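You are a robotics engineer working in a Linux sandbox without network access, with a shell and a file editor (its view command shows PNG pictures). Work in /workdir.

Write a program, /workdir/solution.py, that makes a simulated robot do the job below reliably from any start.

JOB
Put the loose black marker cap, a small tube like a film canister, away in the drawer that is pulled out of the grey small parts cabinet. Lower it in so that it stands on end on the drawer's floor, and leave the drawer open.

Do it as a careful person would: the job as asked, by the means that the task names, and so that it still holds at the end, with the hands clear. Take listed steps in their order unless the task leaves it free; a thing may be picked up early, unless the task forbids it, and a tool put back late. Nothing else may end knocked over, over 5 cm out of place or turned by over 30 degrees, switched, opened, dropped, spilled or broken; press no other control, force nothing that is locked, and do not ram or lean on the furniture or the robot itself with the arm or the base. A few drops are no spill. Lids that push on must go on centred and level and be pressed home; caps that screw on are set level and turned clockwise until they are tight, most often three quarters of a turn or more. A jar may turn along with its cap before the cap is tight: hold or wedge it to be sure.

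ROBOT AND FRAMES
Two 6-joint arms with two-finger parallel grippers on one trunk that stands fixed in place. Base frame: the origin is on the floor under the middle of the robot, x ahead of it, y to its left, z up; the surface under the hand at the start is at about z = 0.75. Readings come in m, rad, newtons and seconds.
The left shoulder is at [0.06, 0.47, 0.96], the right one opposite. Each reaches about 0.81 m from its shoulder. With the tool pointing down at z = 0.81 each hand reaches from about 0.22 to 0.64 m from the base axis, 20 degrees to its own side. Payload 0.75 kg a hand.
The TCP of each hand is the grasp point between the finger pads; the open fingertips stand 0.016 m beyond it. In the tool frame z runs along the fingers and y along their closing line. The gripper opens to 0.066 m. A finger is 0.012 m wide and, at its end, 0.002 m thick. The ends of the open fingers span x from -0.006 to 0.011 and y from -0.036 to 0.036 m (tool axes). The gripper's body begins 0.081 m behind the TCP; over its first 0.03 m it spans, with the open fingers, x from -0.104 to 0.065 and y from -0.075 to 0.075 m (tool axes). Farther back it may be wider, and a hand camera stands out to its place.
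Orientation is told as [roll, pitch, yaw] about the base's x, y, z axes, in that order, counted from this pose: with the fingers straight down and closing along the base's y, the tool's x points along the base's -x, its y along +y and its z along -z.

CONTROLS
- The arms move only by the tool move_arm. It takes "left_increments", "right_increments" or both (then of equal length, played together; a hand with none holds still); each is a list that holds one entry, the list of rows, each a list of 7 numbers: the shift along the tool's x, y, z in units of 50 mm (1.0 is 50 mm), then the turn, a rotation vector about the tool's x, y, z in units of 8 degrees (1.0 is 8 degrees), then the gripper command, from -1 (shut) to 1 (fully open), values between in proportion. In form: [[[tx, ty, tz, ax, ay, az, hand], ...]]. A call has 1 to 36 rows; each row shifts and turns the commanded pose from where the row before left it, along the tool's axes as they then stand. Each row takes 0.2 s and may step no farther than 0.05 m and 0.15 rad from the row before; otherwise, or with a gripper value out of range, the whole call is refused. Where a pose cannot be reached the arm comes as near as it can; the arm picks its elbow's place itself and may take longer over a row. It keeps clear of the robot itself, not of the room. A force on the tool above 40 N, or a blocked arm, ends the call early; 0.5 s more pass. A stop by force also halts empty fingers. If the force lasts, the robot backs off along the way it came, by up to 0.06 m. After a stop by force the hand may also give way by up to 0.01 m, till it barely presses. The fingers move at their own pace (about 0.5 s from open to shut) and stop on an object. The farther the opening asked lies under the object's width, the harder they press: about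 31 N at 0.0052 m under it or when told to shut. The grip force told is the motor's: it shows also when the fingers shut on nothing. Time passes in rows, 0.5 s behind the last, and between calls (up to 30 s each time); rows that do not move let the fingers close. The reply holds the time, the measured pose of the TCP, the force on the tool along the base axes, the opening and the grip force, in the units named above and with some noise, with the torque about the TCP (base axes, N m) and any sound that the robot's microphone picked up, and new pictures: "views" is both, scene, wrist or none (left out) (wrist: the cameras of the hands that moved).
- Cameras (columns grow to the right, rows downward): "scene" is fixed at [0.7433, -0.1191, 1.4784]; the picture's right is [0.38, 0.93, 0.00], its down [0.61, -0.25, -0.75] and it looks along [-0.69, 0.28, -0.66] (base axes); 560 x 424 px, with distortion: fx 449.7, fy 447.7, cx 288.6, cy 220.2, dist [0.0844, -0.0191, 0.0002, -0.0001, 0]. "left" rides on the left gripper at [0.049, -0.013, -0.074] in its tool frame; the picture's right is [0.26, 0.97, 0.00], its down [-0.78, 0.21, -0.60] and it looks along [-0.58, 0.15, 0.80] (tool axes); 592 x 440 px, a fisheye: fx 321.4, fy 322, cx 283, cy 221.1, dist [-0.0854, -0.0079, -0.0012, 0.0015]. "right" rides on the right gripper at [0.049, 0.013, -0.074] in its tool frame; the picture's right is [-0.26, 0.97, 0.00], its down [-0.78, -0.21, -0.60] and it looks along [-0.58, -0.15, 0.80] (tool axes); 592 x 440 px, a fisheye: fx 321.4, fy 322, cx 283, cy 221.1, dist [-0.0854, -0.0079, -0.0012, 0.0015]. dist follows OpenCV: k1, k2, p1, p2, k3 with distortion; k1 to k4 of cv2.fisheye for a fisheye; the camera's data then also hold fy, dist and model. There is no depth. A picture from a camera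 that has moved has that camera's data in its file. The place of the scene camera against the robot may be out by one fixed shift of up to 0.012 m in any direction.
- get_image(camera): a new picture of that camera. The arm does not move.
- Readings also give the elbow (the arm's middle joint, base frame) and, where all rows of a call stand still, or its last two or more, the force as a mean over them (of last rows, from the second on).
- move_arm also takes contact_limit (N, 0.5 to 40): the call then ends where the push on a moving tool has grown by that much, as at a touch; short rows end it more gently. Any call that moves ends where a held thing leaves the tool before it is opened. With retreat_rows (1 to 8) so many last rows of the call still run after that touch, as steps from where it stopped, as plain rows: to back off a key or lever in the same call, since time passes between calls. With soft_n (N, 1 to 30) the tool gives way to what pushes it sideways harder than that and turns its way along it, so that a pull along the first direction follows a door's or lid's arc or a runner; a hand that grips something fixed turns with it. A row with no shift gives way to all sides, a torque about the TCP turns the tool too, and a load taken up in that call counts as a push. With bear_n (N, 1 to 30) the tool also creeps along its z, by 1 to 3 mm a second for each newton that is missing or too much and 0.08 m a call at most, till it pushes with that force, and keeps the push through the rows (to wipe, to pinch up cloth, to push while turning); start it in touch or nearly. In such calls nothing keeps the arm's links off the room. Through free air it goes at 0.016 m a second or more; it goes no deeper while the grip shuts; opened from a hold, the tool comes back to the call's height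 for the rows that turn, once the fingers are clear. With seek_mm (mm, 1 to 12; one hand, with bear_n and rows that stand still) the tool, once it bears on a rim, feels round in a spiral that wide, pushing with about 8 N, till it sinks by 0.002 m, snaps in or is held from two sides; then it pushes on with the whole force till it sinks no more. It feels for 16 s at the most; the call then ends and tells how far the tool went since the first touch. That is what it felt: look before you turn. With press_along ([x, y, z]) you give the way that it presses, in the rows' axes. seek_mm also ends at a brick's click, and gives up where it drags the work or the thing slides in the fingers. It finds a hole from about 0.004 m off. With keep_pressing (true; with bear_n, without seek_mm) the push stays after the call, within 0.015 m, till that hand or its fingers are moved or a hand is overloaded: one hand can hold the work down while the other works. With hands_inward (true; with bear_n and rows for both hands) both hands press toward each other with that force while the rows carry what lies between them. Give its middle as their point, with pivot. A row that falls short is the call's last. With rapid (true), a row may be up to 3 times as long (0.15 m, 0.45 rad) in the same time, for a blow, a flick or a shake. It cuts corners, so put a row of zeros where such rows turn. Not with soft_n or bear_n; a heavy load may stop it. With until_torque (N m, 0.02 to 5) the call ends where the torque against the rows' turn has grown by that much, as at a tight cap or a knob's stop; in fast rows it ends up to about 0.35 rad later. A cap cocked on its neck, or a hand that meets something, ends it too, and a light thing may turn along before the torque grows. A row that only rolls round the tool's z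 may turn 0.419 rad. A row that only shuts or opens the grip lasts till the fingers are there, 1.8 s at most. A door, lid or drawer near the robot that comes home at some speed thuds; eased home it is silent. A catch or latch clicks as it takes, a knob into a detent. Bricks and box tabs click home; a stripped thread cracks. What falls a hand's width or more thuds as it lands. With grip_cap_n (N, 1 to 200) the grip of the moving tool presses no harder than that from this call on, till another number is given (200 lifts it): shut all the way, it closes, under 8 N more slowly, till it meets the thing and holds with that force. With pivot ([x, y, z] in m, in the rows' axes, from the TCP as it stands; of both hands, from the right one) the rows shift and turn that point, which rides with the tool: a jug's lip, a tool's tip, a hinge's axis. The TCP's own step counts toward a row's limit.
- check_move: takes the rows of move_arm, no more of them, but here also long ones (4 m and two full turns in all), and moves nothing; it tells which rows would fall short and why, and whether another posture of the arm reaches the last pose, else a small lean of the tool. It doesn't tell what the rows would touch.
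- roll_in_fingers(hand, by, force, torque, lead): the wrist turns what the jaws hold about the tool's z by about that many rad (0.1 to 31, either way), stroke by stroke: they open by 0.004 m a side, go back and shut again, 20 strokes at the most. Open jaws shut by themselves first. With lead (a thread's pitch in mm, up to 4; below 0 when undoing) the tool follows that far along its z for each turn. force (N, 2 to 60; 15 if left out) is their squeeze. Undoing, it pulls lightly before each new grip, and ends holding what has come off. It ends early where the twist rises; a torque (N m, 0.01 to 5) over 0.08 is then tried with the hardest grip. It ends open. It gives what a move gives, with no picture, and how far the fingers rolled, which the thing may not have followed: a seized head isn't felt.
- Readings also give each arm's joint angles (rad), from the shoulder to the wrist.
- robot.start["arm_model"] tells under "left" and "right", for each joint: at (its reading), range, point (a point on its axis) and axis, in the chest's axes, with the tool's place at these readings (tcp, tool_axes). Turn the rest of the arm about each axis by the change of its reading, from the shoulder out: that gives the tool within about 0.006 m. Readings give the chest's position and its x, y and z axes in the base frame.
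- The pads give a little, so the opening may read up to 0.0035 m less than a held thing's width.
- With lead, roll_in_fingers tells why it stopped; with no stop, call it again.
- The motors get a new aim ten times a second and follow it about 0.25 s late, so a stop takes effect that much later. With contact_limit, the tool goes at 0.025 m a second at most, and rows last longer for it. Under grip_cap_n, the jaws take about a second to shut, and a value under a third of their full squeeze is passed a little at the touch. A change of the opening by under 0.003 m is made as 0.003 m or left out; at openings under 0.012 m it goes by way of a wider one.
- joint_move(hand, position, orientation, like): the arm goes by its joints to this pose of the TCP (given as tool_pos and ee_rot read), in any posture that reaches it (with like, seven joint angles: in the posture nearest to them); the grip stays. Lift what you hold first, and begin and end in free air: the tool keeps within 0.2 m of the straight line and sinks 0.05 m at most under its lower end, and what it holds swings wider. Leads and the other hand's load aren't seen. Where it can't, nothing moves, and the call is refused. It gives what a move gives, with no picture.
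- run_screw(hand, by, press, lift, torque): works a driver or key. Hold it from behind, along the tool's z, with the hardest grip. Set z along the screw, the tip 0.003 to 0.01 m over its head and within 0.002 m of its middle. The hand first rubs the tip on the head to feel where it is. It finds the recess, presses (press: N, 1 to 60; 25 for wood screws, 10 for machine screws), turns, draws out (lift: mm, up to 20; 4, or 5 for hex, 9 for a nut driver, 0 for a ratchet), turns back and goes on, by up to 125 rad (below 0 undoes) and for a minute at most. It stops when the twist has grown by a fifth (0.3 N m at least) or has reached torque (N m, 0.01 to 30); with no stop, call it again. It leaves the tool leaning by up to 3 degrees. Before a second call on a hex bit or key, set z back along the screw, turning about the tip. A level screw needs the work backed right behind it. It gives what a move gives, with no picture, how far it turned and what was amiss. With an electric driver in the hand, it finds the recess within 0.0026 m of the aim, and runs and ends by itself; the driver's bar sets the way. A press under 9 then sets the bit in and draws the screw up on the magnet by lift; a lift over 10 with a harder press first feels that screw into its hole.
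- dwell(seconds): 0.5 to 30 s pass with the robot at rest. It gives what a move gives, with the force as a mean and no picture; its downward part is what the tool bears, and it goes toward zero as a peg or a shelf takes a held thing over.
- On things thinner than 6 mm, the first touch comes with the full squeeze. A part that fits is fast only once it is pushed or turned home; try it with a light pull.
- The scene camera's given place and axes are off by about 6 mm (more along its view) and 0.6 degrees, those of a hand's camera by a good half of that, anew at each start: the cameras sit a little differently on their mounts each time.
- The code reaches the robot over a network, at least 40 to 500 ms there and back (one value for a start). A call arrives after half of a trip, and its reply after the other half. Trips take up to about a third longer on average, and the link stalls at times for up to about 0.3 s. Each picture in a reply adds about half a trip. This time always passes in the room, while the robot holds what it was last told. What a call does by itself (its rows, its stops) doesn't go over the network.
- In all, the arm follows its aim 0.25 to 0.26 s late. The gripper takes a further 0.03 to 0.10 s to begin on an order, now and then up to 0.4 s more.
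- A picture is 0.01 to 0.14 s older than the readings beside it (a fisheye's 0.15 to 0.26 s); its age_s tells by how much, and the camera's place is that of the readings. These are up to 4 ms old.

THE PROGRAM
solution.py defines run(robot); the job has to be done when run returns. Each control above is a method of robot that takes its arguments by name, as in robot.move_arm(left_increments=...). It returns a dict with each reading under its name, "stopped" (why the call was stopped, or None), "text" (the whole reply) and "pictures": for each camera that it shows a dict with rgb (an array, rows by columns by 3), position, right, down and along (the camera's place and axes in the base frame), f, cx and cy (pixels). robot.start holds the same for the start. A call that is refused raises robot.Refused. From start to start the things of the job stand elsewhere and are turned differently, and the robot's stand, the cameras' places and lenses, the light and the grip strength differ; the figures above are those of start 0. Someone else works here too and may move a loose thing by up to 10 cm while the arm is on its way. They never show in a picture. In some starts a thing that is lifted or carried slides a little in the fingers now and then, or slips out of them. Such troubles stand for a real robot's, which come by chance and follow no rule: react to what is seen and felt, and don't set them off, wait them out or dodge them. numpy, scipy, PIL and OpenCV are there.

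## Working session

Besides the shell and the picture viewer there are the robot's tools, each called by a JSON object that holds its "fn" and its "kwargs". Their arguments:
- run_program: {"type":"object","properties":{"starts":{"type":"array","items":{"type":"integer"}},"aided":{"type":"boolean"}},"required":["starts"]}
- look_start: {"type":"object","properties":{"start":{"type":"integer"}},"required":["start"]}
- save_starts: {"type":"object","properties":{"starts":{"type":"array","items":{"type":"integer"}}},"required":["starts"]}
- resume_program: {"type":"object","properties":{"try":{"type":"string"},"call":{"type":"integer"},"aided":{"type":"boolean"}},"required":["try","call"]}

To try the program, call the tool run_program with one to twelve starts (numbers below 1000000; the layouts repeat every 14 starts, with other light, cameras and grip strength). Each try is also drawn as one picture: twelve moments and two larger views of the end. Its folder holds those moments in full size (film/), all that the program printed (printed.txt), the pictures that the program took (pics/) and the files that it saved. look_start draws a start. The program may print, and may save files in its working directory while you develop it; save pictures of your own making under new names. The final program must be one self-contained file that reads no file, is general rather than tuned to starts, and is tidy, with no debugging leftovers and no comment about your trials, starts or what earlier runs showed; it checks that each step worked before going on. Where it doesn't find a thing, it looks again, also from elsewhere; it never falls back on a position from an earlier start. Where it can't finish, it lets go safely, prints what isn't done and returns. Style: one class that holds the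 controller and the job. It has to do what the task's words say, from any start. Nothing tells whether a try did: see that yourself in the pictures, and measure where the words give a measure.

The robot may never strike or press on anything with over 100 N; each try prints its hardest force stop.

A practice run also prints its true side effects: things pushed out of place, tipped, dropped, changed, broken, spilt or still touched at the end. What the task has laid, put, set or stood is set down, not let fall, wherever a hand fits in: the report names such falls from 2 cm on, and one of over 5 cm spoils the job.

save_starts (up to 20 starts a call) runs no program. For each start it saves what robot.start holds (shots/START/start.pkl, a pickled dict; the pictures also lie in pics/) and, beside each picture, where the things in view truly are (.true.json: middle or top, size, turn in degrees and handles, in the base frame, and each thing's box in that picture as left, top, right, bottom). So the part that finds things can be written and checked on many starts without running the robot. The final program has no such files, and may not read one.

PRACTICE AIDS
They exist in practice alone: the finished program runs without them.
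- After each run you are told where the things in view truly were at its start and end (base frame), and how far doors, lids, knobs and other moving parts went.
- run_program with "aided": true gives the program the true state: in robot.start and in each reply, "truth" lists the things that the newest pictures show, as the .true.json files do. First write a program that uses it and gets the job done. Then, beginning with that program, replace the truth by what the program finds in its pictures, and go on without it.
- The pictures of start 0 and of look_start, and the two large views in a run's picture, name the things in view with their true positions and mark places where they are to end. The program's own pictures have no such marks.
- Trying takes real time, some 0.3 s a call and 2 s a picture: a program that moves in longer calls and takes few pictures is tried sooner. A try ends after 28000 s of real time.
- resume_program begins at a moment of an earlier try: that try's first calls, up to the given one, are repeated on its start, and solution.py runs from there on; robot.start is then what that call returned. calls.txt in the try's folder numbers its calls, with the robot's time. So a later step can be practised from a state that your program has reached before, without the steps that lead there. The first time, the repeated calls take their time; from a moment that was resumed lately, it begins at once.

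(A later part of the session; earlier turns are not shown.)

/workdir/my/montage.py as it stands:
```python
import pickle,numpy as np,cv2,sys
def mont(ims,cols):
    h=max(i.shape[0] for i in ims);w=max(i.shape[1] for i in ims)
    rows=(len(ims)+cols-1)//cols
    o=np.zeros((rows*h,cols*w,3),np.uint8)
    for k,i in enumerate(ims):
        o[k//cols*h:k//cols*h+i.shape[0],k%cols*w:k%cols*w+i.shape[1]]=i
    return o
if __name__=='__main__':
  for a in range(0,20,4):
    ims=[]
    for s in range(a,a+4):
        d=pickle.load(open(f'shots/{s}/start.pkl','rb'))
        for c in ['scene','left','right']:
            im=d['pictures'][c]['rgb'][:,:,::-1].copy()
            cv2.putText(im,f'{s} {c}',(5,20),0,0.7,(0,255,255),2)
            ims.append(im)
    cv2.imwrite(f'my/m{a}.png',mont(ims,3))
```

View /workdir/my/m16.png

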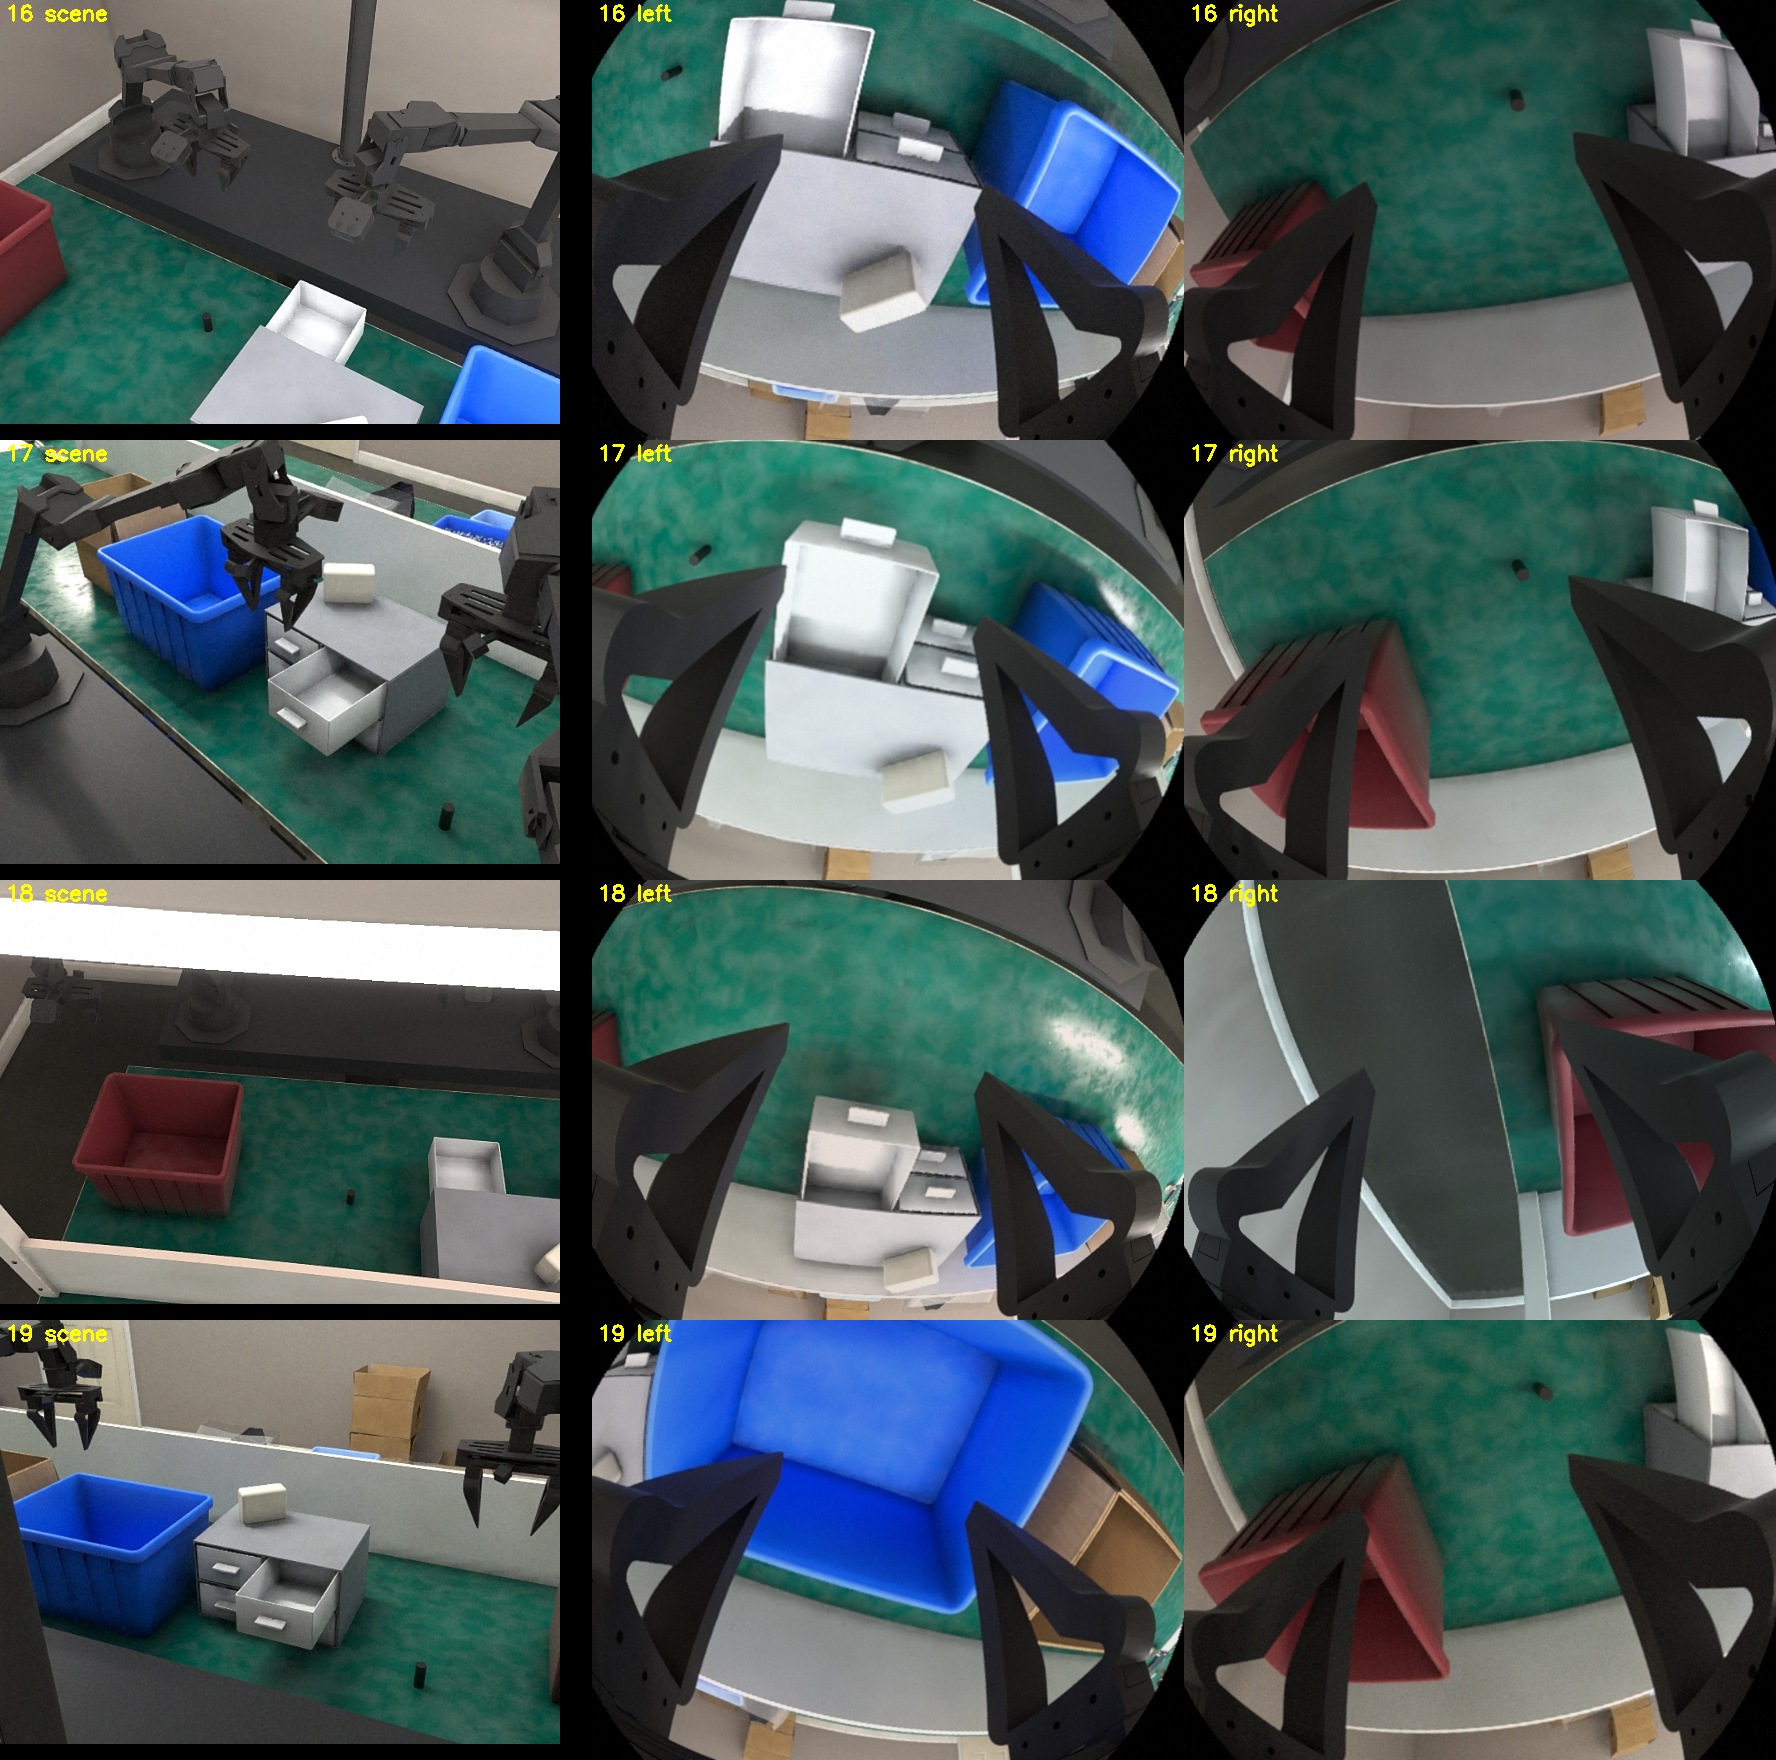

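{"fn": "look_start", "kwargs": {"start": 10}}

```text
time: 0.0
left_tool_pos: [0.2806, 0.2168, 1.1444]
left_ee_rot: [0.006, 0.007, 0.0]
left_ft_force: [-1.0, 0.4, 0.0]
left_moment: [0.01, -0.02, 0.01]
left_grip_width: 0.066
left_finger_force: 0.1
left_joint angles: [0.853, -0.035, 0.0, 1.328, 0.003, 1.857, 0.853]
left_elbow: [0.0919, 0.4331, 1.2618]
right_tool_pos: [0.3006, -0.4703, 1.1585]
right_ee_rot: [0.002, 0.007, -0.005]
right_ft_force: [0.6, -0.4, 0.3]
right_moment: [-0.03, 0.01, -0.03]
right_grip_width: 0.066
right_finger_force: 0.0
right_joint angles: [-0.002, -0.335, 0.0, 1.583, 0.002, 1.901, 0.002]
right_elbow: [0.0178, -0.4702, 1.263]
chest position: [-0.0001, -0.0, 0.96]
chest axes: [[1.0, 0.0, 0.0], [0.0, 1.0, 0.0], [0.0, 0.0, 1.0]]
pictures: runs/002_start10/pics/000_scene.png, runs/002_start10/pics/000_right.png, runs/002_start10/pics/000_left.png
```

```bash
cd /workdir; cat > my/cam.py <<'E'
import numpy as np, cv2, json, pickle
from scipy.spatial.transform import Rotation as Rot
class Cam:
    def __init__(s,p):
        s.p=np.array(p['position'],float)
        R=np.array([p['right'],p['down'],p['along']],float).T
        u,_,v=np.linalg.svd(R); s.R=u@v
        s.f=np.array([p['f'],p.get('fy',p['f'])]); s.c=np.array([p['cx'],p['cy']])
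        s.d=np.array(p['dist']); s.fish=p['model']=='fisheye'
        s.rgb=p.get('rgb')
    def moved(s,x):
        import copy
        o=copy.copy(s); o.p=s.p+x[:3]; o.R=Rot.from_rotvec(x[3:6]).as_matrix()@s.R; return o
    def proj(s,P):
        q=(np.asarray(P,float)-s.p)@s.R
        if s.fish:
            r=np.hypot(q[...,0],q[...,1])+1e-12; t=np.arctan2(r,q[...,2]); t2=t*t
            k=s.d; td=t*(1+t2*(k[0]+t2*(k[1]+t2*(k[2]+t2*k[3]))))
            return q[...,:2]*(td/r)[...,None]*s.f+s.c
        x=q[...,0]/q[...,2]; y=q[...,1]/q[...,2]; r2=x*x+y*y; k1,k2,p1,p2,k3=s.d
        g=1+r2*(k1+r2*(k2+r2*k3))
        return np.stack([x*g+2*p1*x*y+p2*(r2+2*x*x),y*g+p1*(r2+2*y*y)+2*p2*x*y],-1)*s.f+s.c
    def ray(s,uv):
        m=(np.asarray(uv,float)-s.c)/s.f
        if s.fish:
            td=np.hypot(m[...,0],m[...,1])+1e-12; t=td.copy(); k=s.d
            for _ in range(20):
                t2=t*t; t=td/(1+t2*(k[0]+t2*(k[1]+t2*(k[2]+t2*k[3]))))
            q=np.concatenate([m*(np.sin(t)/td)[...,None],np.cos(t)[...,None]],-1)
        else:
            n=m.copy(); k1,k2,p1,p2,k3=s.d
            for _ in range(10):
                r2=(n*n).sum(-1); n=m/(1+r2*(k1+r2*(k2+r2*k3)))[...,None]
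            q=np.concatenate([n,np.ones_like(n[...,:1])],-1); q/=np.linalg.norm(q,axis=-1,keepdims=True)
        return q@s.R.T
    def onz(s,uv,z):
        r=s.ray(uv); return s.p+r*((z-s.p[2])/r[...,2])[...,None]
def load(s):
    return pickle.load(open(f'/workdir/shots/{s}/start.pkl','rb'))
def truth(s,c):
    return {t['name']:t for t in json.load(open(f'/workdir/shots/{s}/pics/000_{c}.true.json'))['things']}
E
cat > my/boxfit.py <<'E'
import sys; sys.path.insert(0,'my')
from cam import *
from scipy.optimize import least_squares
import itertools
C=np.array(list(itertools.product([-.5,.5],repeat=3)))
def corners(t,size=None):
    if size is None:
        R=Rot.from_euler('z',t['yaw'],degrees=True).as_matrix(); return t['centre']+(C*t['size'])@R.T
    return t['centre']+C*size[:3]+size[3:]
def box(cam,P):
    uv=cam.proj(P); return np.r_[uv.min(0),uv.max(0)]
np.set_printoptions(precision=4,suppress=True,linewidth=150)
for s in range(14):
  for c in ['scene','left']:
    cam=Cam(load(s)['pictures'][c]); T=truth(s,c)
    ts=[t for t in T.values() if 'size' in t and 'box' in t]
    def res(x):
        return np.concatenate([box(cam.moved(x),corners(t))-t['box'] for t in ts]+[x[:3]/0.01,x[3:]/0.1])
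    r=least_squares(res,np.zeros(6))
    print(s,c,len(ts),r.x[:3]*1000,np.degrees(r.x[3:]),np.abs(r.fun[:-6]).max().round(1), np.abs(res(np.zeros(6))).max().round(1))
E
python3 my/boxfit.py
```

```text
0 scene 3 [-226.5003  -36.303    87.4096] [ -1.361  -17.3565  -8.6161] 29.6 70.9
0 left 3 [ 33.5702 -94.6106  22.8944] [7.6137 8.5306 6.1474] 18.2 40.2
1 scene 2 [  59.2425  618.3016 -113.9109] [-29.9337 -27.4268 -22.2331] 35.5 370.4
1 left 3 [ 39.5347 -89.7317  36.4067] [8.8747 7.6487 6.7897] 15.8 25.5
2 scene 3 [-197.6836  -64.626   127.2585] [ -1.015  -14.0531  -8.7986] 32.7 67.0
2 left 3 [  33.5219 -120.3505   30.9026] [12.7315  7.7262  6.5996] 12.6 27.8
3 scene 2 [ -4.0592 575.5082  62.5557] [-23.7246 -28.3179 -28.097 ] 25.9 306.9
3 left 3 [ 11.7926 -85.8644  15.8068] [7.065  2.394  5.2387] 18.4 21.5
4 scene 1 [0.1261 0.7915 6.2358] [-1.128   2.9073 -6.1144] 1.5 3.0Traceback (most recent call last):
  File "/workdir/my/boxfit.py", line 20, in <module>
    print(s,c,len(ts),r.x[:3]*1000,np.degrees(r.x[3:]),np.abs(r.fun[:-6]).max().round(1), np.abs(res(np.zeros(6))).max().round(1))
                                                       ~~~~~~~~~~~~~~~~~~~~~~^^
    return umr_maximum(a, axis, None, out, keepdims, initial, where)
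ValueError: zero-size array to reduction operation maximum which has no identity
```

```bash
cd /workdir; python3 -c "
import sys; sys.path.insert(0,'my')
from cam import *
from montage import mont
ims=[]
for s,c,b in [(5,'left',(120,20,420,330)),(17,'scene',(240,110,460,330)),(0,'right',(400,20,592,220)),(4,'left',(140,170,390,410))]:
    im=load(s)['pictures'][c]['rgb'][b[1]:b[3],b[0]:b[2],::-1]
    ims.append(cv2.resize(im,(750,750),interpolation=cv2.INTER_CUBIC))
cv2.imwrite('my/z.png',mont(ims,2))
"
```

```text
(no output)
```

View /workdir/my/z.png

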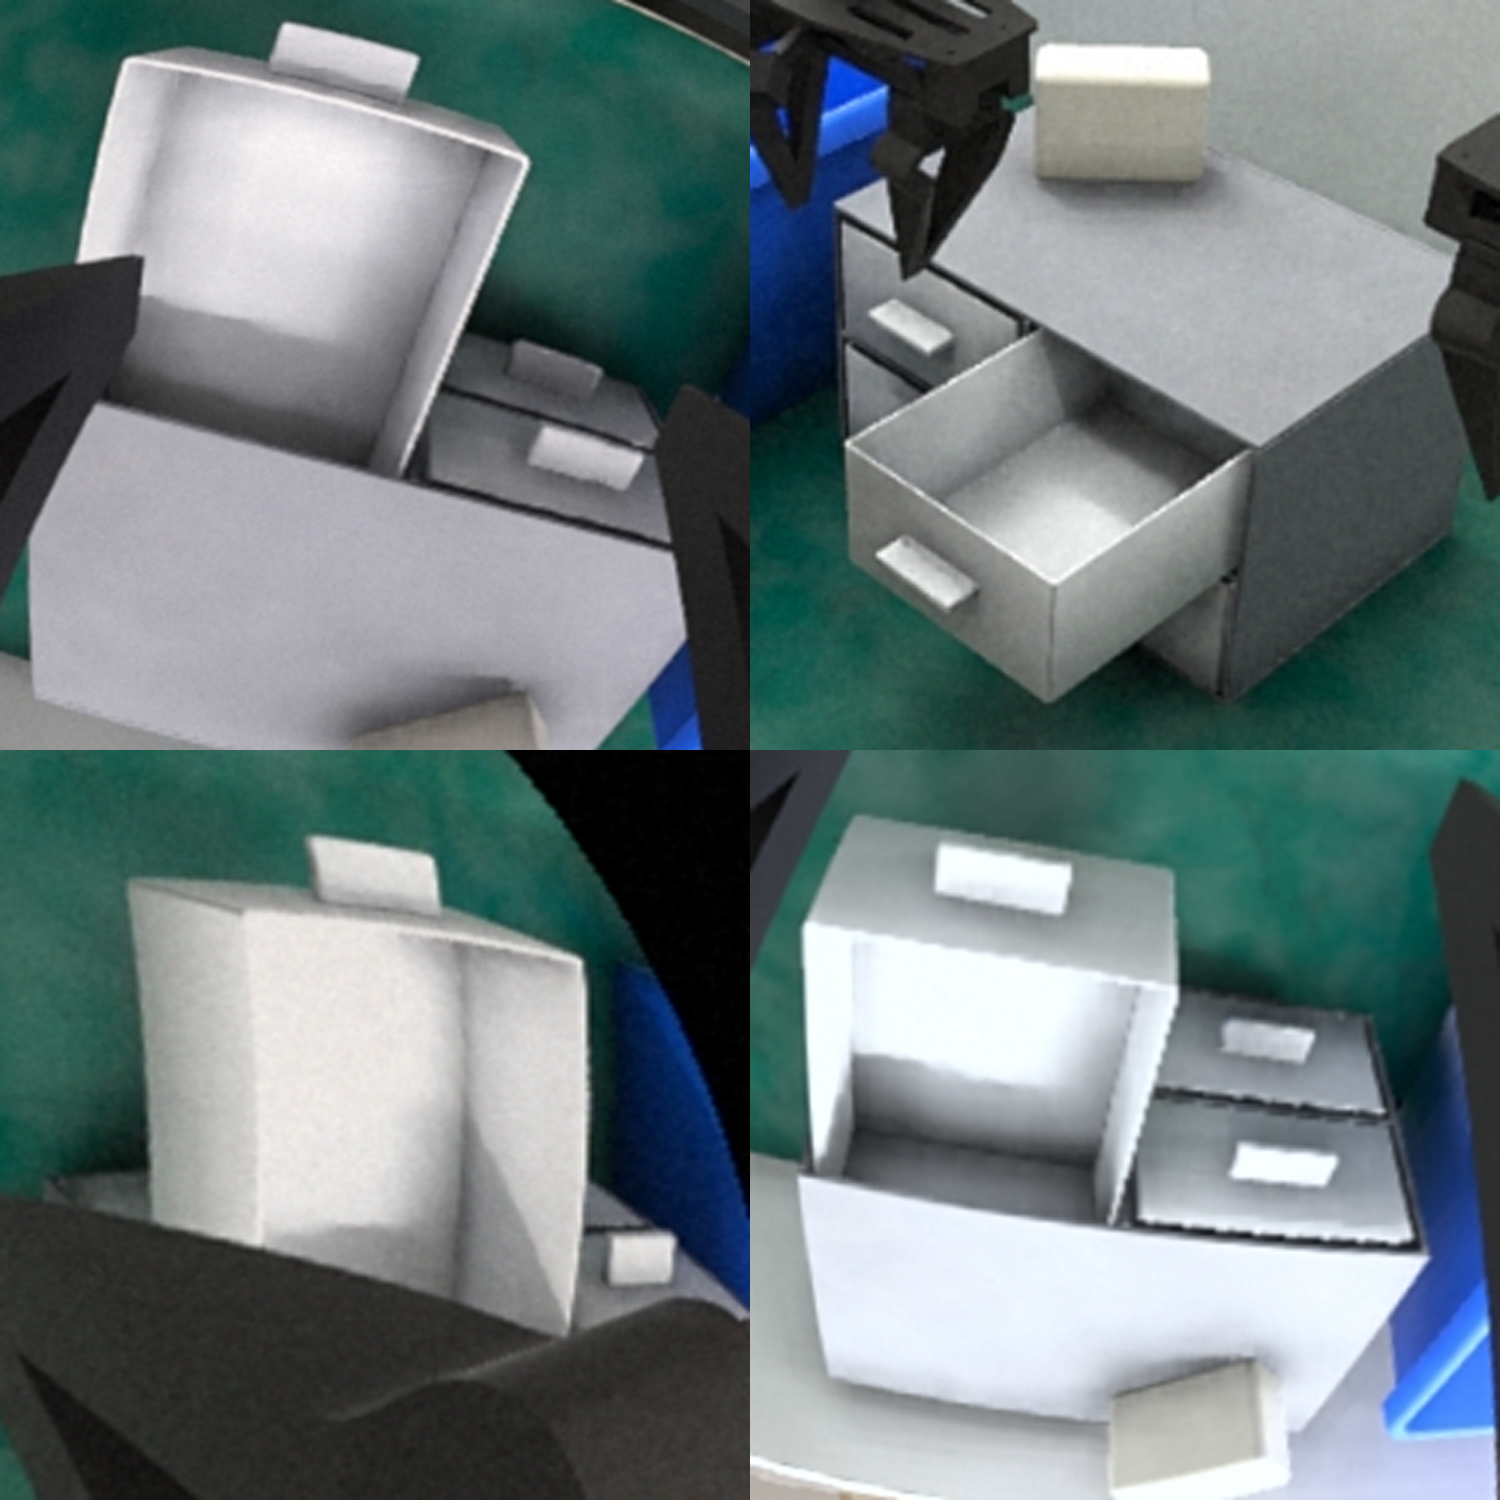

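```bash
cd /workdir; cat > my/fitdims.py <<'E'
import sys; sys.path.insert(0,'my')
from cam import *
from montage import mont
from scipy.optimize import least_squares
from scipy.ndimage import map_coordinates
np.set_printoptions(precision=4,suppress=True,linewidth=150)
# frame: origin on table under the cabinet's front face at the drawer's centre line
def model(d):
    hw,xf,zt,zb,tw,tl,tz=d
    y0,y1,H=-0.076,0.224,0.175
    S=[((xf,-hw,zt),(xf,hw,zt)),((xf,-hw,zt),(0,-hw,zt)),((xf,hw,zt),(0,hw,zt)),
       ((xf,-hw,zb),(xf,hw,zb)),((xf,-hw,zb),(0,-hw,zb)),((xf,hw,zb),(0,hw,zb)),
       ((xf,-hw,zb),(xf,-hw,zt)),((xf,hw,zb),(xf,hw,zt)),
       ((0,y0,H),(0,y1,H)),((0,y0,H),(.2,y0,H)),((0,y1,H),(.2,y1,H)),((.2,y0,H),(.2,y1,H)),
       ((0,y0,0),(0,y0,H)),((0,y0,0),(.2,y0,0)),((.2,y0,0),(.2,y0,H)),
       ((xf-tl,-tw,tz),(xf-tl,tw,tz)),((xf-tl,-tw,tz),(xf,-tw,tz)),((xf-tl,tw,tz),(xf,tw,tz))]
    B=[((xf,-hw,zb),(0,hw,zt)),((0,y0,0),(.2,y1,H))]
    return np.array(S,float),np.array(B,float)
def visible(P,eye,B):
    v=np.ones(len(P),bool)
    for lo,hi in B:
        d=eye-P; t0=(lo+5e-4-P)/d; t1=(hi-5e-4-P)/d
        a=np.minimum(t0,t1).max(1); b=np.maximum(t0,t1).min(1)
        v&=~((a<b)&(b>0))
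    return v
def samples(d,n=14):
    S,B=model(d); t=np.linspace(.1,.9,n)
    P=(S[:,None,0]*(1-t)[None,:,None]+S[:,None,1]*t[None,:,None]).reshape(-1,3)
    D=np.repeat(S[:,1]-S[:,0],n,0); D/=np.linalg.norm(D,axis=1,keepdims=True)
    return P,D,B
def match(cam,org,d,rng):
    P,D,B=samples(d); v=visible(P,cam.p-org,B)
    uv=cam.proj(P+org); t=cam.proj(P+org+D*1e-3)-uv; t/=np.linalg.norm(t,axis=1,keepdims=True); n=t[:,::-1]*[1,-1]
    h,w=cam.rgb.shape[:2]; v&=(uv[:,0]>8)&(uv[:,0]<w-8)&(uv[:,1]>8)&(uv[:,1]<h-8)
    g=cv2.GaussianBlur(cam.rgb.min(2).astype(np.float32),(0,0),0.7)
    ks=np.arange(-rng-1,rng+1.01,.25); Q=uv[:,None]+ks[None,:,None]*n[:,None]
    pr=sum(map_coordinates(g,[(Q+j*t[:,None])[...,1],(Q+j*t[:,None])[...,0]],order=1,mode='nearest') for j in(-1.5,0,1.5))/3
    gr=np.abs(pr[:,4:]-pr[:,:-4]); k=gr.argmax(1); off=ks[2:-2][k]
    v&=(gr.max(1)>8)&(np.abs(off)<rng)
    return v,uv+off[:,None]*n,n
d=np.array([.07,-.13,.169,.091,.025,.02,.135])
items=[]
for s in range(20):
    for c in ['scene','left','right']:
        T=truth(s,c)
        if 'upper right parts drawer' not in T or 'box' not in T['upper right parts drawer']: continue
        ce=T['upper right parts drawer']['centre']; org=np.array([ce[0]+.039,ce[1],.75])
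        items.append([s,c,Cam(load(s)['pictures'][c]),org,np.zeros(6)])
def fitpose(it,rngs):
    s,c,cam,org,x=it
    for rng in rngs:
        v,q,n=match(cam.moved(x),org,d,rng); P=samples(d)[0]
        f=lambda x:np.r_[((cam.moved(x).proj(P[v]+org)-q[v])*n[v]).sum(1),x[:3]/.01,x[3:]/(.02 if c=='scene' else .1)]
        x=least_squares(f,x,loss='cauchy',f_scale=max(.7,rng/6)).x
    it[4]=x; return (np.abs(f(x)[:-6])<1).sum(),v.sum()
def draw(it):
    s,c,cam,org,x=it; im=cv2.resize(cam.rgb[:,:,::-1],None,fx=2,fy=2)
    P,D,B=samples(d,30); v=visible(P,cam.moved(x).p-org,B)
    for u in cam.moved(x).proj(P[v]+org): cv2.circle(im,(int(u[0]*2+1),int(u[1]*2+1)),1,(0,0,255),-1)
    for u in cam.proj(P[v]+org): cv2.circle(im,(int(u[0]*2+1),int(u[1]*2+1)),1,(0,255,255),-1)
    return im
if __name__=='__main__':
    good=[]
    for it in items:
        best=None
        for rs in ([25,18,12,8,5,3,2],[14,10,6,4,3,2],[7,5,3,2]):
            it[4]=np.zeros(6); a=fitpose(it,rs)
            if best is None or a[0]>best[0][0]: best=(a,it[4])
        it[4]=best[1]; a=best[0]
        if a[0]>60 and a[0]/a[1]>.6: good.append(it)
        print(it[0],it[1],a,it[4][:3]*1000,np.degrees(it[4][3:]))
    for rep in range(6):
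        M=[match(it[2].moved(it[4]),it[3],d,2) for it in good]
        def f(z):
            P=samples(z[:7])[0]; o=[]
            for k,(it,(v,q,n)) in enumerate(zip(good,M)):
                x=z[7+6*k:13+6*k]; o+= [((it[2].moved(x).proj(P[v]+it[3])-q[v])*n[v]).sum(1),x[:3]/.01,x[3:]/.1]
            return np.concatenate(o)
        z=least_squares(f,np.r_[d,np.concatenate([it[4] for it in good])],loss='cauchy',f_scale=.5,max_nfev=6,x_scale='jac').x
        d[:]=z[:7]; print(d)
        for k,it in enumerate(good): it[4]=z[7+6*k:13+6*k]
    cv2.imwrite('my/z.png',mont([draw(it) for it in items if (it[0],it[1]) in [(5,'left'),(17,'scene'),(0,'right'),(4,'left')]],2)[:,:])
E
time python3 my/fitdims.py
```

```text
0 scene (np.int64(110), np.int64(118)) [-0.6952 -1.3657  0.7626] [-0.0506 -0.428  -0.1105]
0 left (np.int64(124), np.int64(152)) [6.0073 1.7525 3.6783] [-2.873   1.5042 -0.7283]
0 right (np.int64(106), np.int64(124)) [29.6762 -1.0465 43.109 ] [-5.5425  5.3841  4.386 ]
1 scene (np.int64(69), np.int64(80)) [-27.6703  26.9265  19.1899] [-0.7054 -2.5145  2.0546]
1 left (np.int64(145), np.int64(170)) [ 9.9089  6.5918 10.3028] [ 0.4717  1.6616 -0.0464]
1 right (np.int64(89), np.int64(94)) [ 14.8675 -17.2574   5.1722] [0.496  2.5156 1.4572]
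2 scene (np.int64(109), np.int64(110)) [-2.0115 -5.1228 11.2295] [-0.812   0.2963 -0.3366]
2 left (np.int64(122), np.int64(156)) [ 5.0749 -0.7098  7.2368] [ 0.4521  0.7305 -1.1933]
2 right (np.int64(108), np.int64(132)) [ 9.111   6.1837 -4.4059] [-4.4822 -1.5979 -1.5693]
3 scene (np.int64(92), np.int64(98)) [-23.6738  16.1177  23.1048] [ 0.0002 -1.3614  1.0611]
3 left (np.int64(129), np.int64(154)) [-5.7473 -5.566   4.6729] [-0.6117 -2.0981 -0.1631]
3 right (np.int64(65), np.int64(77)) [-82.0703 -44.6754  31.212 ] [ 1.003  -9.6504  3.9904]
4 scene (np.int64(140), np.int64(159)) [-3.4064  1.6921  2.2892] [-0.0438 -0.4088  0.082 ]
4 left (np.int64(167), np.int64(175)) [ 4.2888 10.1413 14.7495] [ 0.5375  2.5921 -1.8246]
4 right (np.int64(39), np.int64(47)) [-0.5352 14.4195 26.1278] [-2.2621  1.4287 -0.5507]
5 scene (np.int64(197), np.int64(214)) [ -4.8309 -14.0574   6.1708] [-0.2977  0.1864 -0.0307]
5 left (np.int64(114), np.int64(142)) [ 9.5249  4.0314 -1.6569] [-1.1383  1.6512  3.8407]
5 right (np.int64(68), np.int64(83)) [ 7.3668 -4.2267  8.3503] [-0.4811 -0.0881  1.8757]
6 scene (np.int64(66), np.int64(77)) [-17.9968 -38.96     5.1192] [ 3.3438 -0.8123 -0.1162]
6 left (np.int64(121), np.int64(153)) [2.5922 5.4668 8.9117] [-0.4035 -0.2687 -2.6761]
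6 right (np.int64(66), np.int64(77)) [11.0671  4.8975 -0.9258] [-2.0375 -2.4279  0.039 ]
7 scene (np.int64(128), np.int64(132)) [-12.3522  -0.657    0.3496] [ 0.2614 -0.1335 -0.4156]
7 left (np.int64(148), np.int64(162)) [ 2.6816 -3.7228  6.1397] [-0.8149  0.8694  2.964 ]
7 right (np.int64(106), np.int64(120)) [-42.6365  19.4154   0.5853] [ 1.7426 -6.2414 -4.1817]
8 scene (np.int64(68), np.int64(68)) [-4.3176 22.3794  9.0996] [-0.414  -0.0807  0.8004]
8 left (np.int64(130), np.int64(154)) [3.6593 3.6681 6.4018] [0.2581 0.9525 0.2171]
8 right (np.int64(93), np.int64(123)) [26.151  24.6462 71.7716] [-6.3419  3.4961  3.058 ]
9 scene (np.int64(121), np.int64(130)) [-1.7895 -4.9525 -1.2326] [-0.2452  0.4296 -0.5212]
9 left (np.int64(157), np.int64(171)) [-0.714  -0.8195  8.6186] [-0.8698  0.0298 -0.7879]
9 right (np.int64(93), np.int64(102)) [-13.3784  -6.0057  -0.962 ] [-1.0658 -0.4115 -1.8583]
10 scene (np.int64(149), np.int64(150)) [ 7.0314 -8.9699  5.7406] [ 0.1795 -0.2303 -0.565 ]
10 left (np.int64(122), np.int64(156)) [5.4326 4.3422 2.071 ] [-3.9848  1.1264  0.1953]
11 scene (np.int64(106), np.int64(126)) [-6.0816  9.7504  8.561 ] [-0.9158 -0.5194 -0.0883]
11 left (np.int64(123), np.int64(151)) [ 7.6268  4.8797 -1.6478] [ 2.1074 -1.5032  0.9782]
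11 right (np.int64(108), np.int64(117)) [-5.4068 -2.2222  4.6388] [ 0.2903 -2.3167  1.1667]
12 scene (np.int64(59), np.int64(63)) [-3.6898 20.1362  2.4851] [-0.8564 -0.2696  0.6235]
12 left (np.int64(144), np.int64(158)) [  1.2791 -10.5388   7.8625] [ 2.3484 -3.1635  5.1069]
12 right (np.int64(98), np.int64(109)) [ 0.4059 -5.305   9.4935] [-1.6963  1.5982  0.0903]
13 scene (np.int64(137), np.int64(151)) [23.567  22.2877 12.9264] [-1.1528  1.4882 -0.0301]
13 left (np.int64(113), np.int64(156)) [3.5042 3.4088 1.9855] [0.1192 1.0815 1.1994]
13 right (np.int64(115), np.int64(132)) [ 0.443   1.9303 -5.8928] [-1.1763 -0.7797 -0.2428]
14 scene (np.int64(101), np.int64(116)) [6.2752 0.4678 8.3385] [ 0.6964 -0.6947 -0.4115]
14 left (np.int64(111), np.int64(129)) [-0.3638  1.2195  6.9976] [-2.9773  0.4412 -0.4955]
14 right (np.int64(106), np.int64(126)) [ 6.2138 -3.9962 17.9214] [-2.3028  2.2741  3.7346]
15 scene (np.int64(126), np.int64(151)) [-5.1917  3.9173 -7.4503] [-0.2361 -0.2664  0.2144]
15 left (np.int64(134), np.int64(148)) [ 2.2831  4.6433 10.1441] [ 0.5864  1.7621 -0.9261]
15 right (np.int64(89), np.int64(96)) [20.9577 -9.257   4.9897] [-0.4155  2.3705  1.1164]
16 scene (np.int64(90), np.int64(90)) [-5.4806 30.086  22.2508] [-0.6155 -0.7226  0.4342]
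16 left (np.int64(110), np.int64(138)) [4.2247 2.4538 0.3972] [ 0.4397  0.2498 -1.689 ]
16 right (np.int64(102), np.int64(128)) [11.9355  1.5209 -4.576 ] [-4.8415 -2.0674 -0.6731]
17 scene (np.int64(161), np.int64(183)) [ 16.4913 -18.8577  14.6048] [0.1129 1.5171 1.8155]
17 left (np.int64(125), np.int64(151)) [ 1.4061 -5.6554  6.2432] [-0.7993 -1.9982 -0.3437]
17 right (np.int64(116), np.int64(137)) [10.7615 -6.7985 10.3889] [0.2202 2.9786 5.1072]
18 scene (np.int64(116), np.int64(124)) [30.0361  2.2139  2.8514] [-0.3663  0.9208  0.8297]
18 left (np.int64(174), np.int64(183)) [ 3.7432  4.3781 11.7959] [ 0.391   2.5506 -1.3784]
19 scene (np.int64(183), np.int64(208)) [ -2.9832 -11.9133  17.3141] [-0.4886  0.5823  0.5947]
19 left (np.int64(14), np.int64(15)) [  3.3363 -17.7575   2.1228] [-0.6342 -1.3214  5.571 ]
19 right (np.int64(56), np.int64(73)) [ 1.9883  0.5902 -4.9026] [-0.6063 -1.005   0.2737]
[ 0.0696 -0.1304  0.168   0.0915  0.0253  0.0215  0.1367]
[ 0.069  -0.1306  0.1678  0.0924  0.025   0.0216  0.1374]
[ 0.069  -0.1307  0.1678  0.0924  0.025   0.0217  0.1375]
[ 0.069  -0.1306  0.1677  0.0923  0.025   0.0217  0.1374]
[ 0.069  -0.1306  0.1678  0.0924  0.025   0.0217  0.1374]
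[ 0.069  -0.1306  0.1678  0.0923  0.025   0.0217  0.1374]
real	0m55.329s
user	1m2.741s
sys	0m1.225s
```

View /workdir/my/z.png

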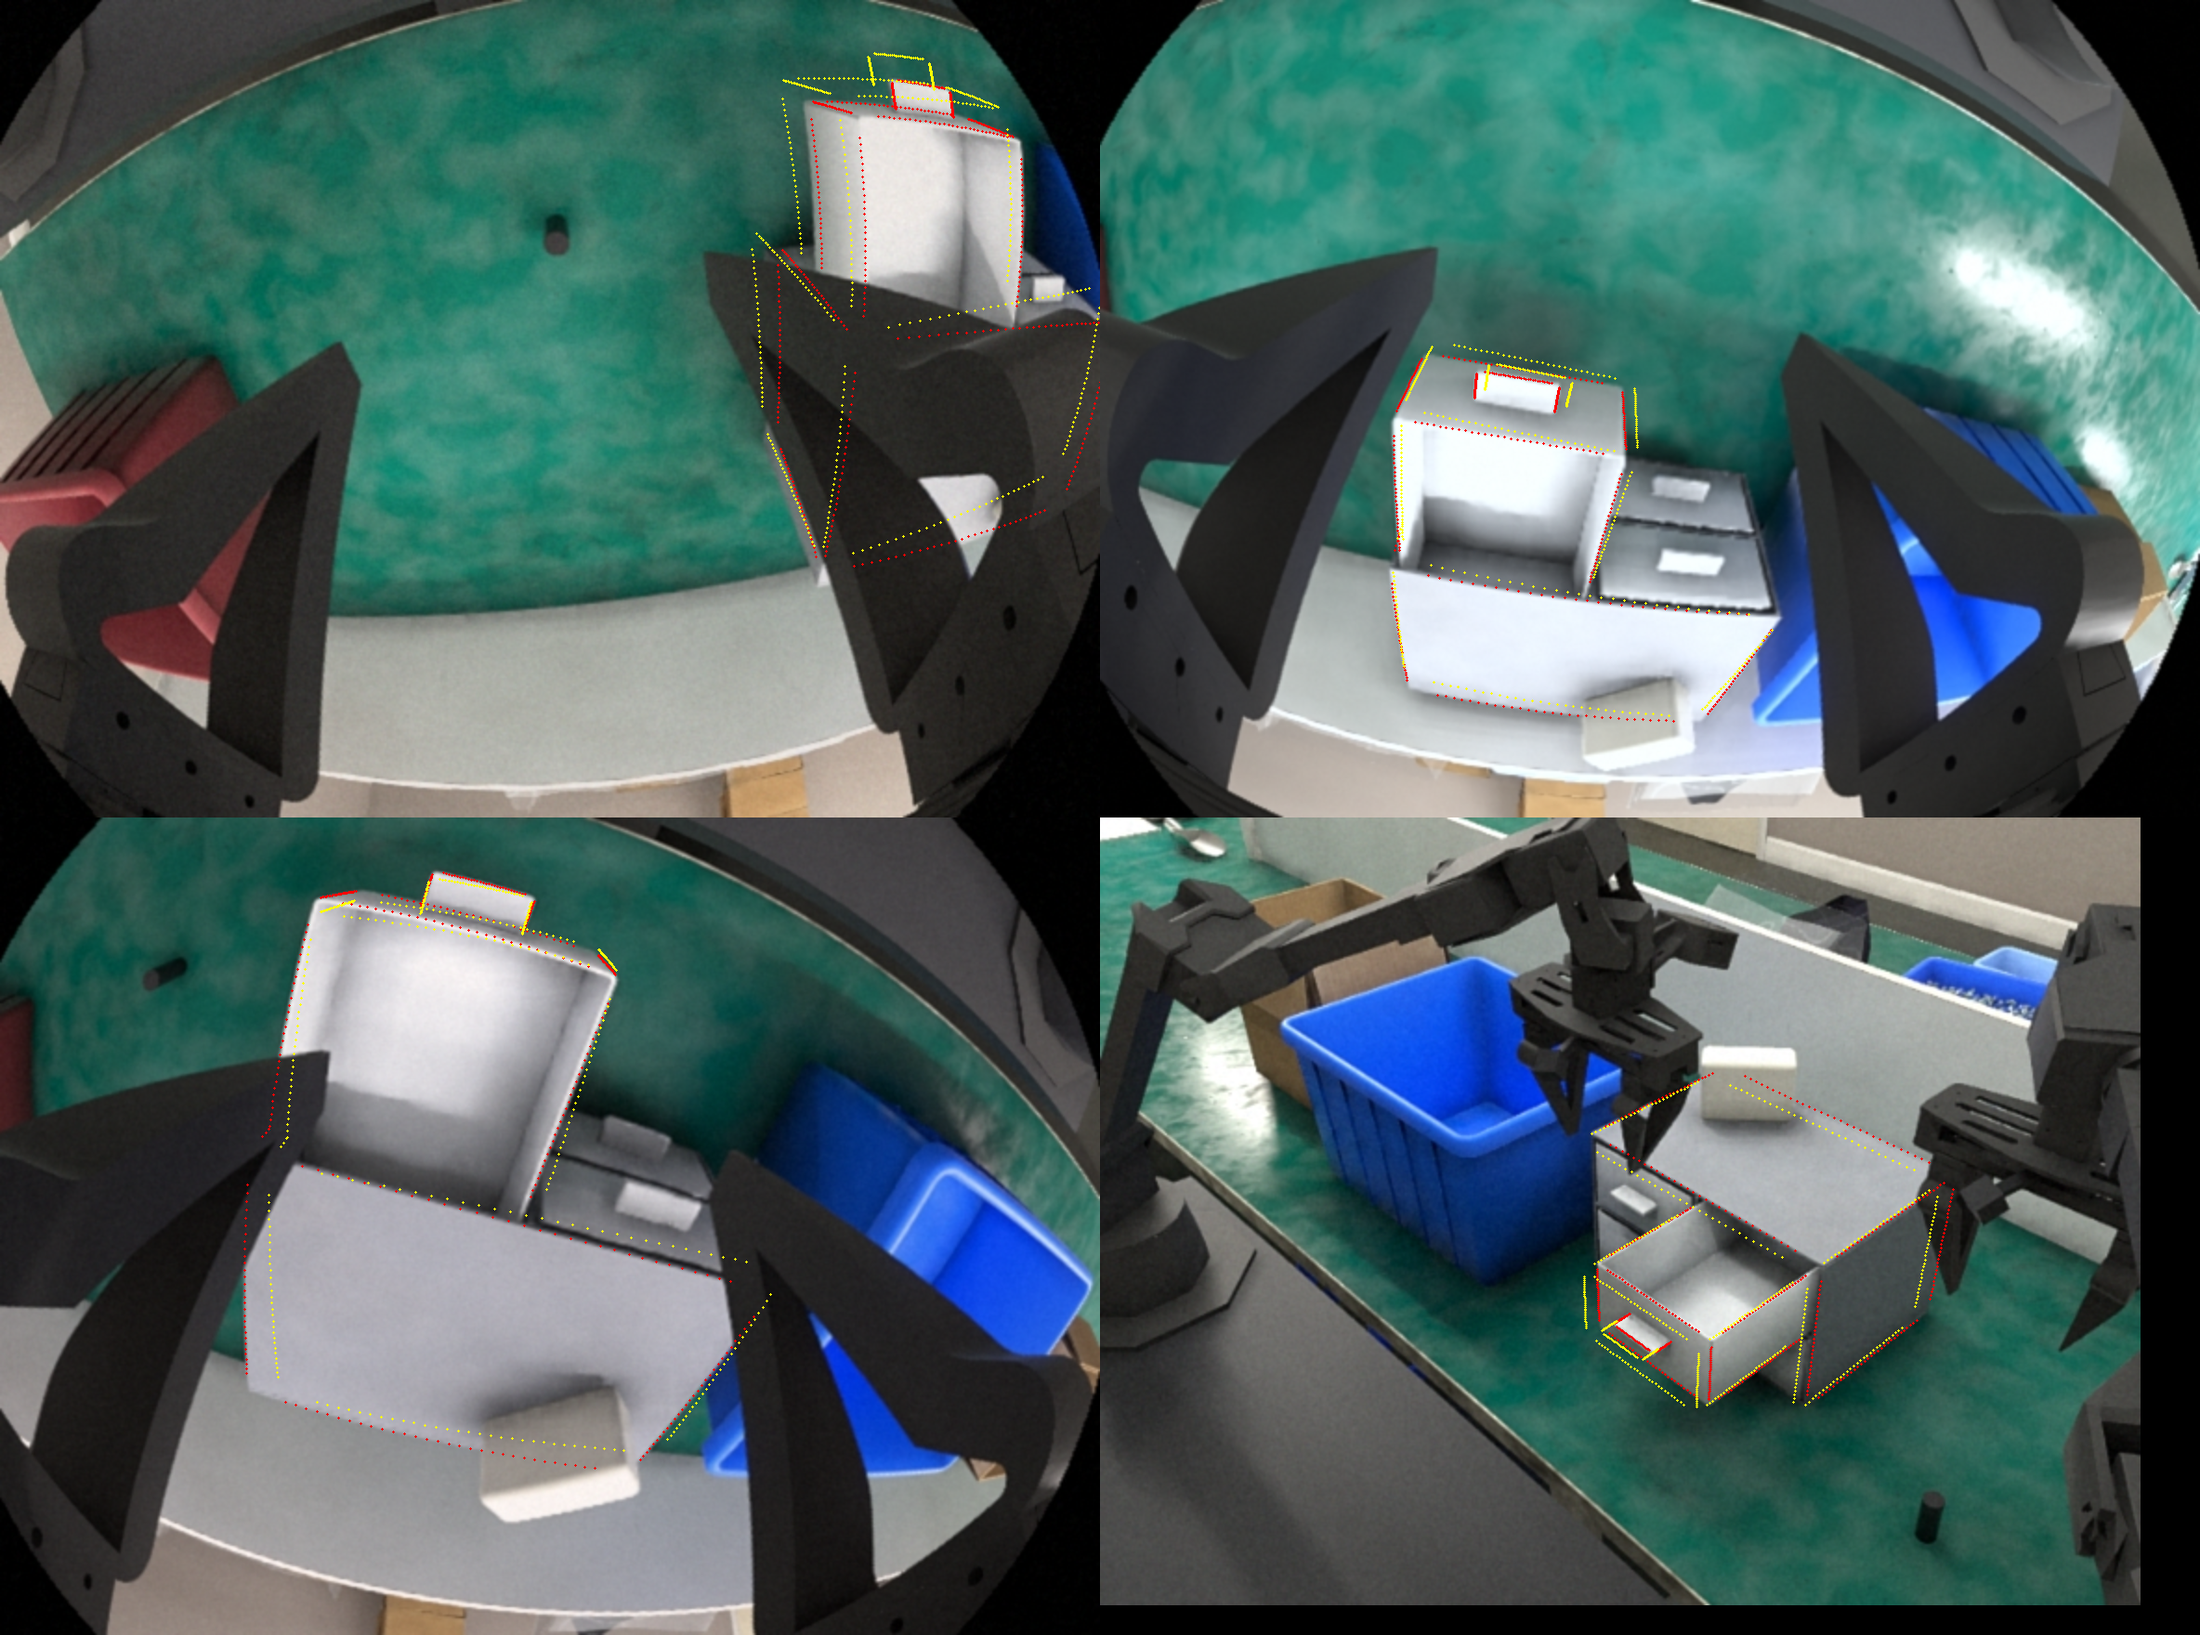

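```bash
cd /workdir
cat > solution.py <<'E'
import numpy as np, pickle
from scipy.spatial.transform import Rotation as Rot
R0=np.diag([-1.,1,-1])
np.set_printoptions(precision=4,suppress=True,linewidth=160)
LOG=[]
def run(robot):
    st=[robot.start]
    def rec(tag,r):
        st[0]=r; LOG.append((tag,r)); 
        h='right'
        print(tag,r['time'],r[h+'_tool_pos'],r[h+'_ee_rot'],r[h+'_ft_force'],r[h+'_grip_width'],r[h+'_finger_force'],r['stopped'])
        return r
    def pose(h): return np.array(st[0][h+'_tool_pos']),Rot.from_euler('xyz',st[0][h+'_ee_rot']).as_matrix()@R0
    def go(tag,h,p,R,g,step=.03,tail=1,**k):
        p0,Ra=pose(h); rv=Rot.from_matrix(Ra.T@R).as_rotvec()
        n=int(max(1,np.ceil(np.linalg.norm(p-p0)/step),np.ceil(np.linalg.norm(rv)/.12)))
        rows=[]
        for i in range(n):
            Ri=Ra@Rot.from_rotvec(rv*i/n).as_matrix()
            rows.append([*(Ri.T@(p-p0)/n/.05),*(np.degrees(rv)/n/8),g])
        rows+=[[0,0,0,0,0,0,g]]*tail
        print('   want',p)
        return rec(tag,robot.move_arm(**{h+'_increments':[[[float(v) for v in r] for r in rows]]},**k))
    def still(tag,h,g,n=2,**k): return rec(tag,robot.move_arm(**{h+'_increments':[[[0,0,0,0,0,0,g]]*n]},**k))
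    rec('start',robot.start)
    T={t['name']:t for t in robot.start['truth']} if isinstance(robot.start['truth'],list) else robot.start['truth']
    print(robot.start['truth'])
    c=np.array(T['marker cap']['centre']); h='right'
    for i in range(3): still('still',h,1)
    go('a',h,c+[0,0,.15],R0,1,views='both')
    print(st[0]['text'])
    for i in range(2): still('still',h,1)
    go('b',h,c+[0,0,.08],R0,1,views='wrist')
    go('b',h,c+[0,0,.08],R0,1,views='wrist')
    go('c',h,c+[0,0,.05],R0,1,step=.015,views='wrist')
    for d in ([.002,0,0],[.002,0,0],[.002,0,0],[-.002,0,0],[-.002,0,0],[-.002,0,0],[0,.002,0],[0,.002,0],[0,-.002,0],[0,-.002,0],[0,0,.002],[0,0,.002],[0,0,-.002],[0,0,-.002]):
        rec(str(d),robot.move_arm(right_increments=[[[*(R0.T@np.array(d)/.05).tolist(),0,0,0,1]]]))
    go('d',h,c+[0,0,.008],R0,1,step=.01,views='both')
    still('half',h,0,views='wrist')
    still('shut',h,-1,n=5,views='wrist')
    print(st[0]['text'])
    go('lift',h,c+[0,0,.05],R0,-1,step=.01,views='both')
    go('low',h,c+[0,0,.018],R0,-1,step=.01)
    for i in range(12):
        rec('dn',robot.move_arm(right_increments=[[[0,0,.002/.05,0,0,0,-1],[0,0,0,0,0,0,-1],[0,0,0,0,0,0,-1]]]))
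    still('pressed',h,-1,views='wrist')
    go('lift',h,c+[0,0,.03],R0,-1,step=.01)
    go('touch',h,c+[0,0,-.01],R0,-1,step=.002,contact_limit=4,views='wrist')
    print(st[0]['text'])
    still('open',h,0,n=4,views='wrist')
    go('up',h,c+[0,0,.1],R0,0,step=.01,views='both')
    print(robot.check_move(right_increments=[[[0,8,0,0,0,0,1]]]))
    pickle.dump(LOG,open('log.pkl','wb'))
E
```

```text
(no output)
```

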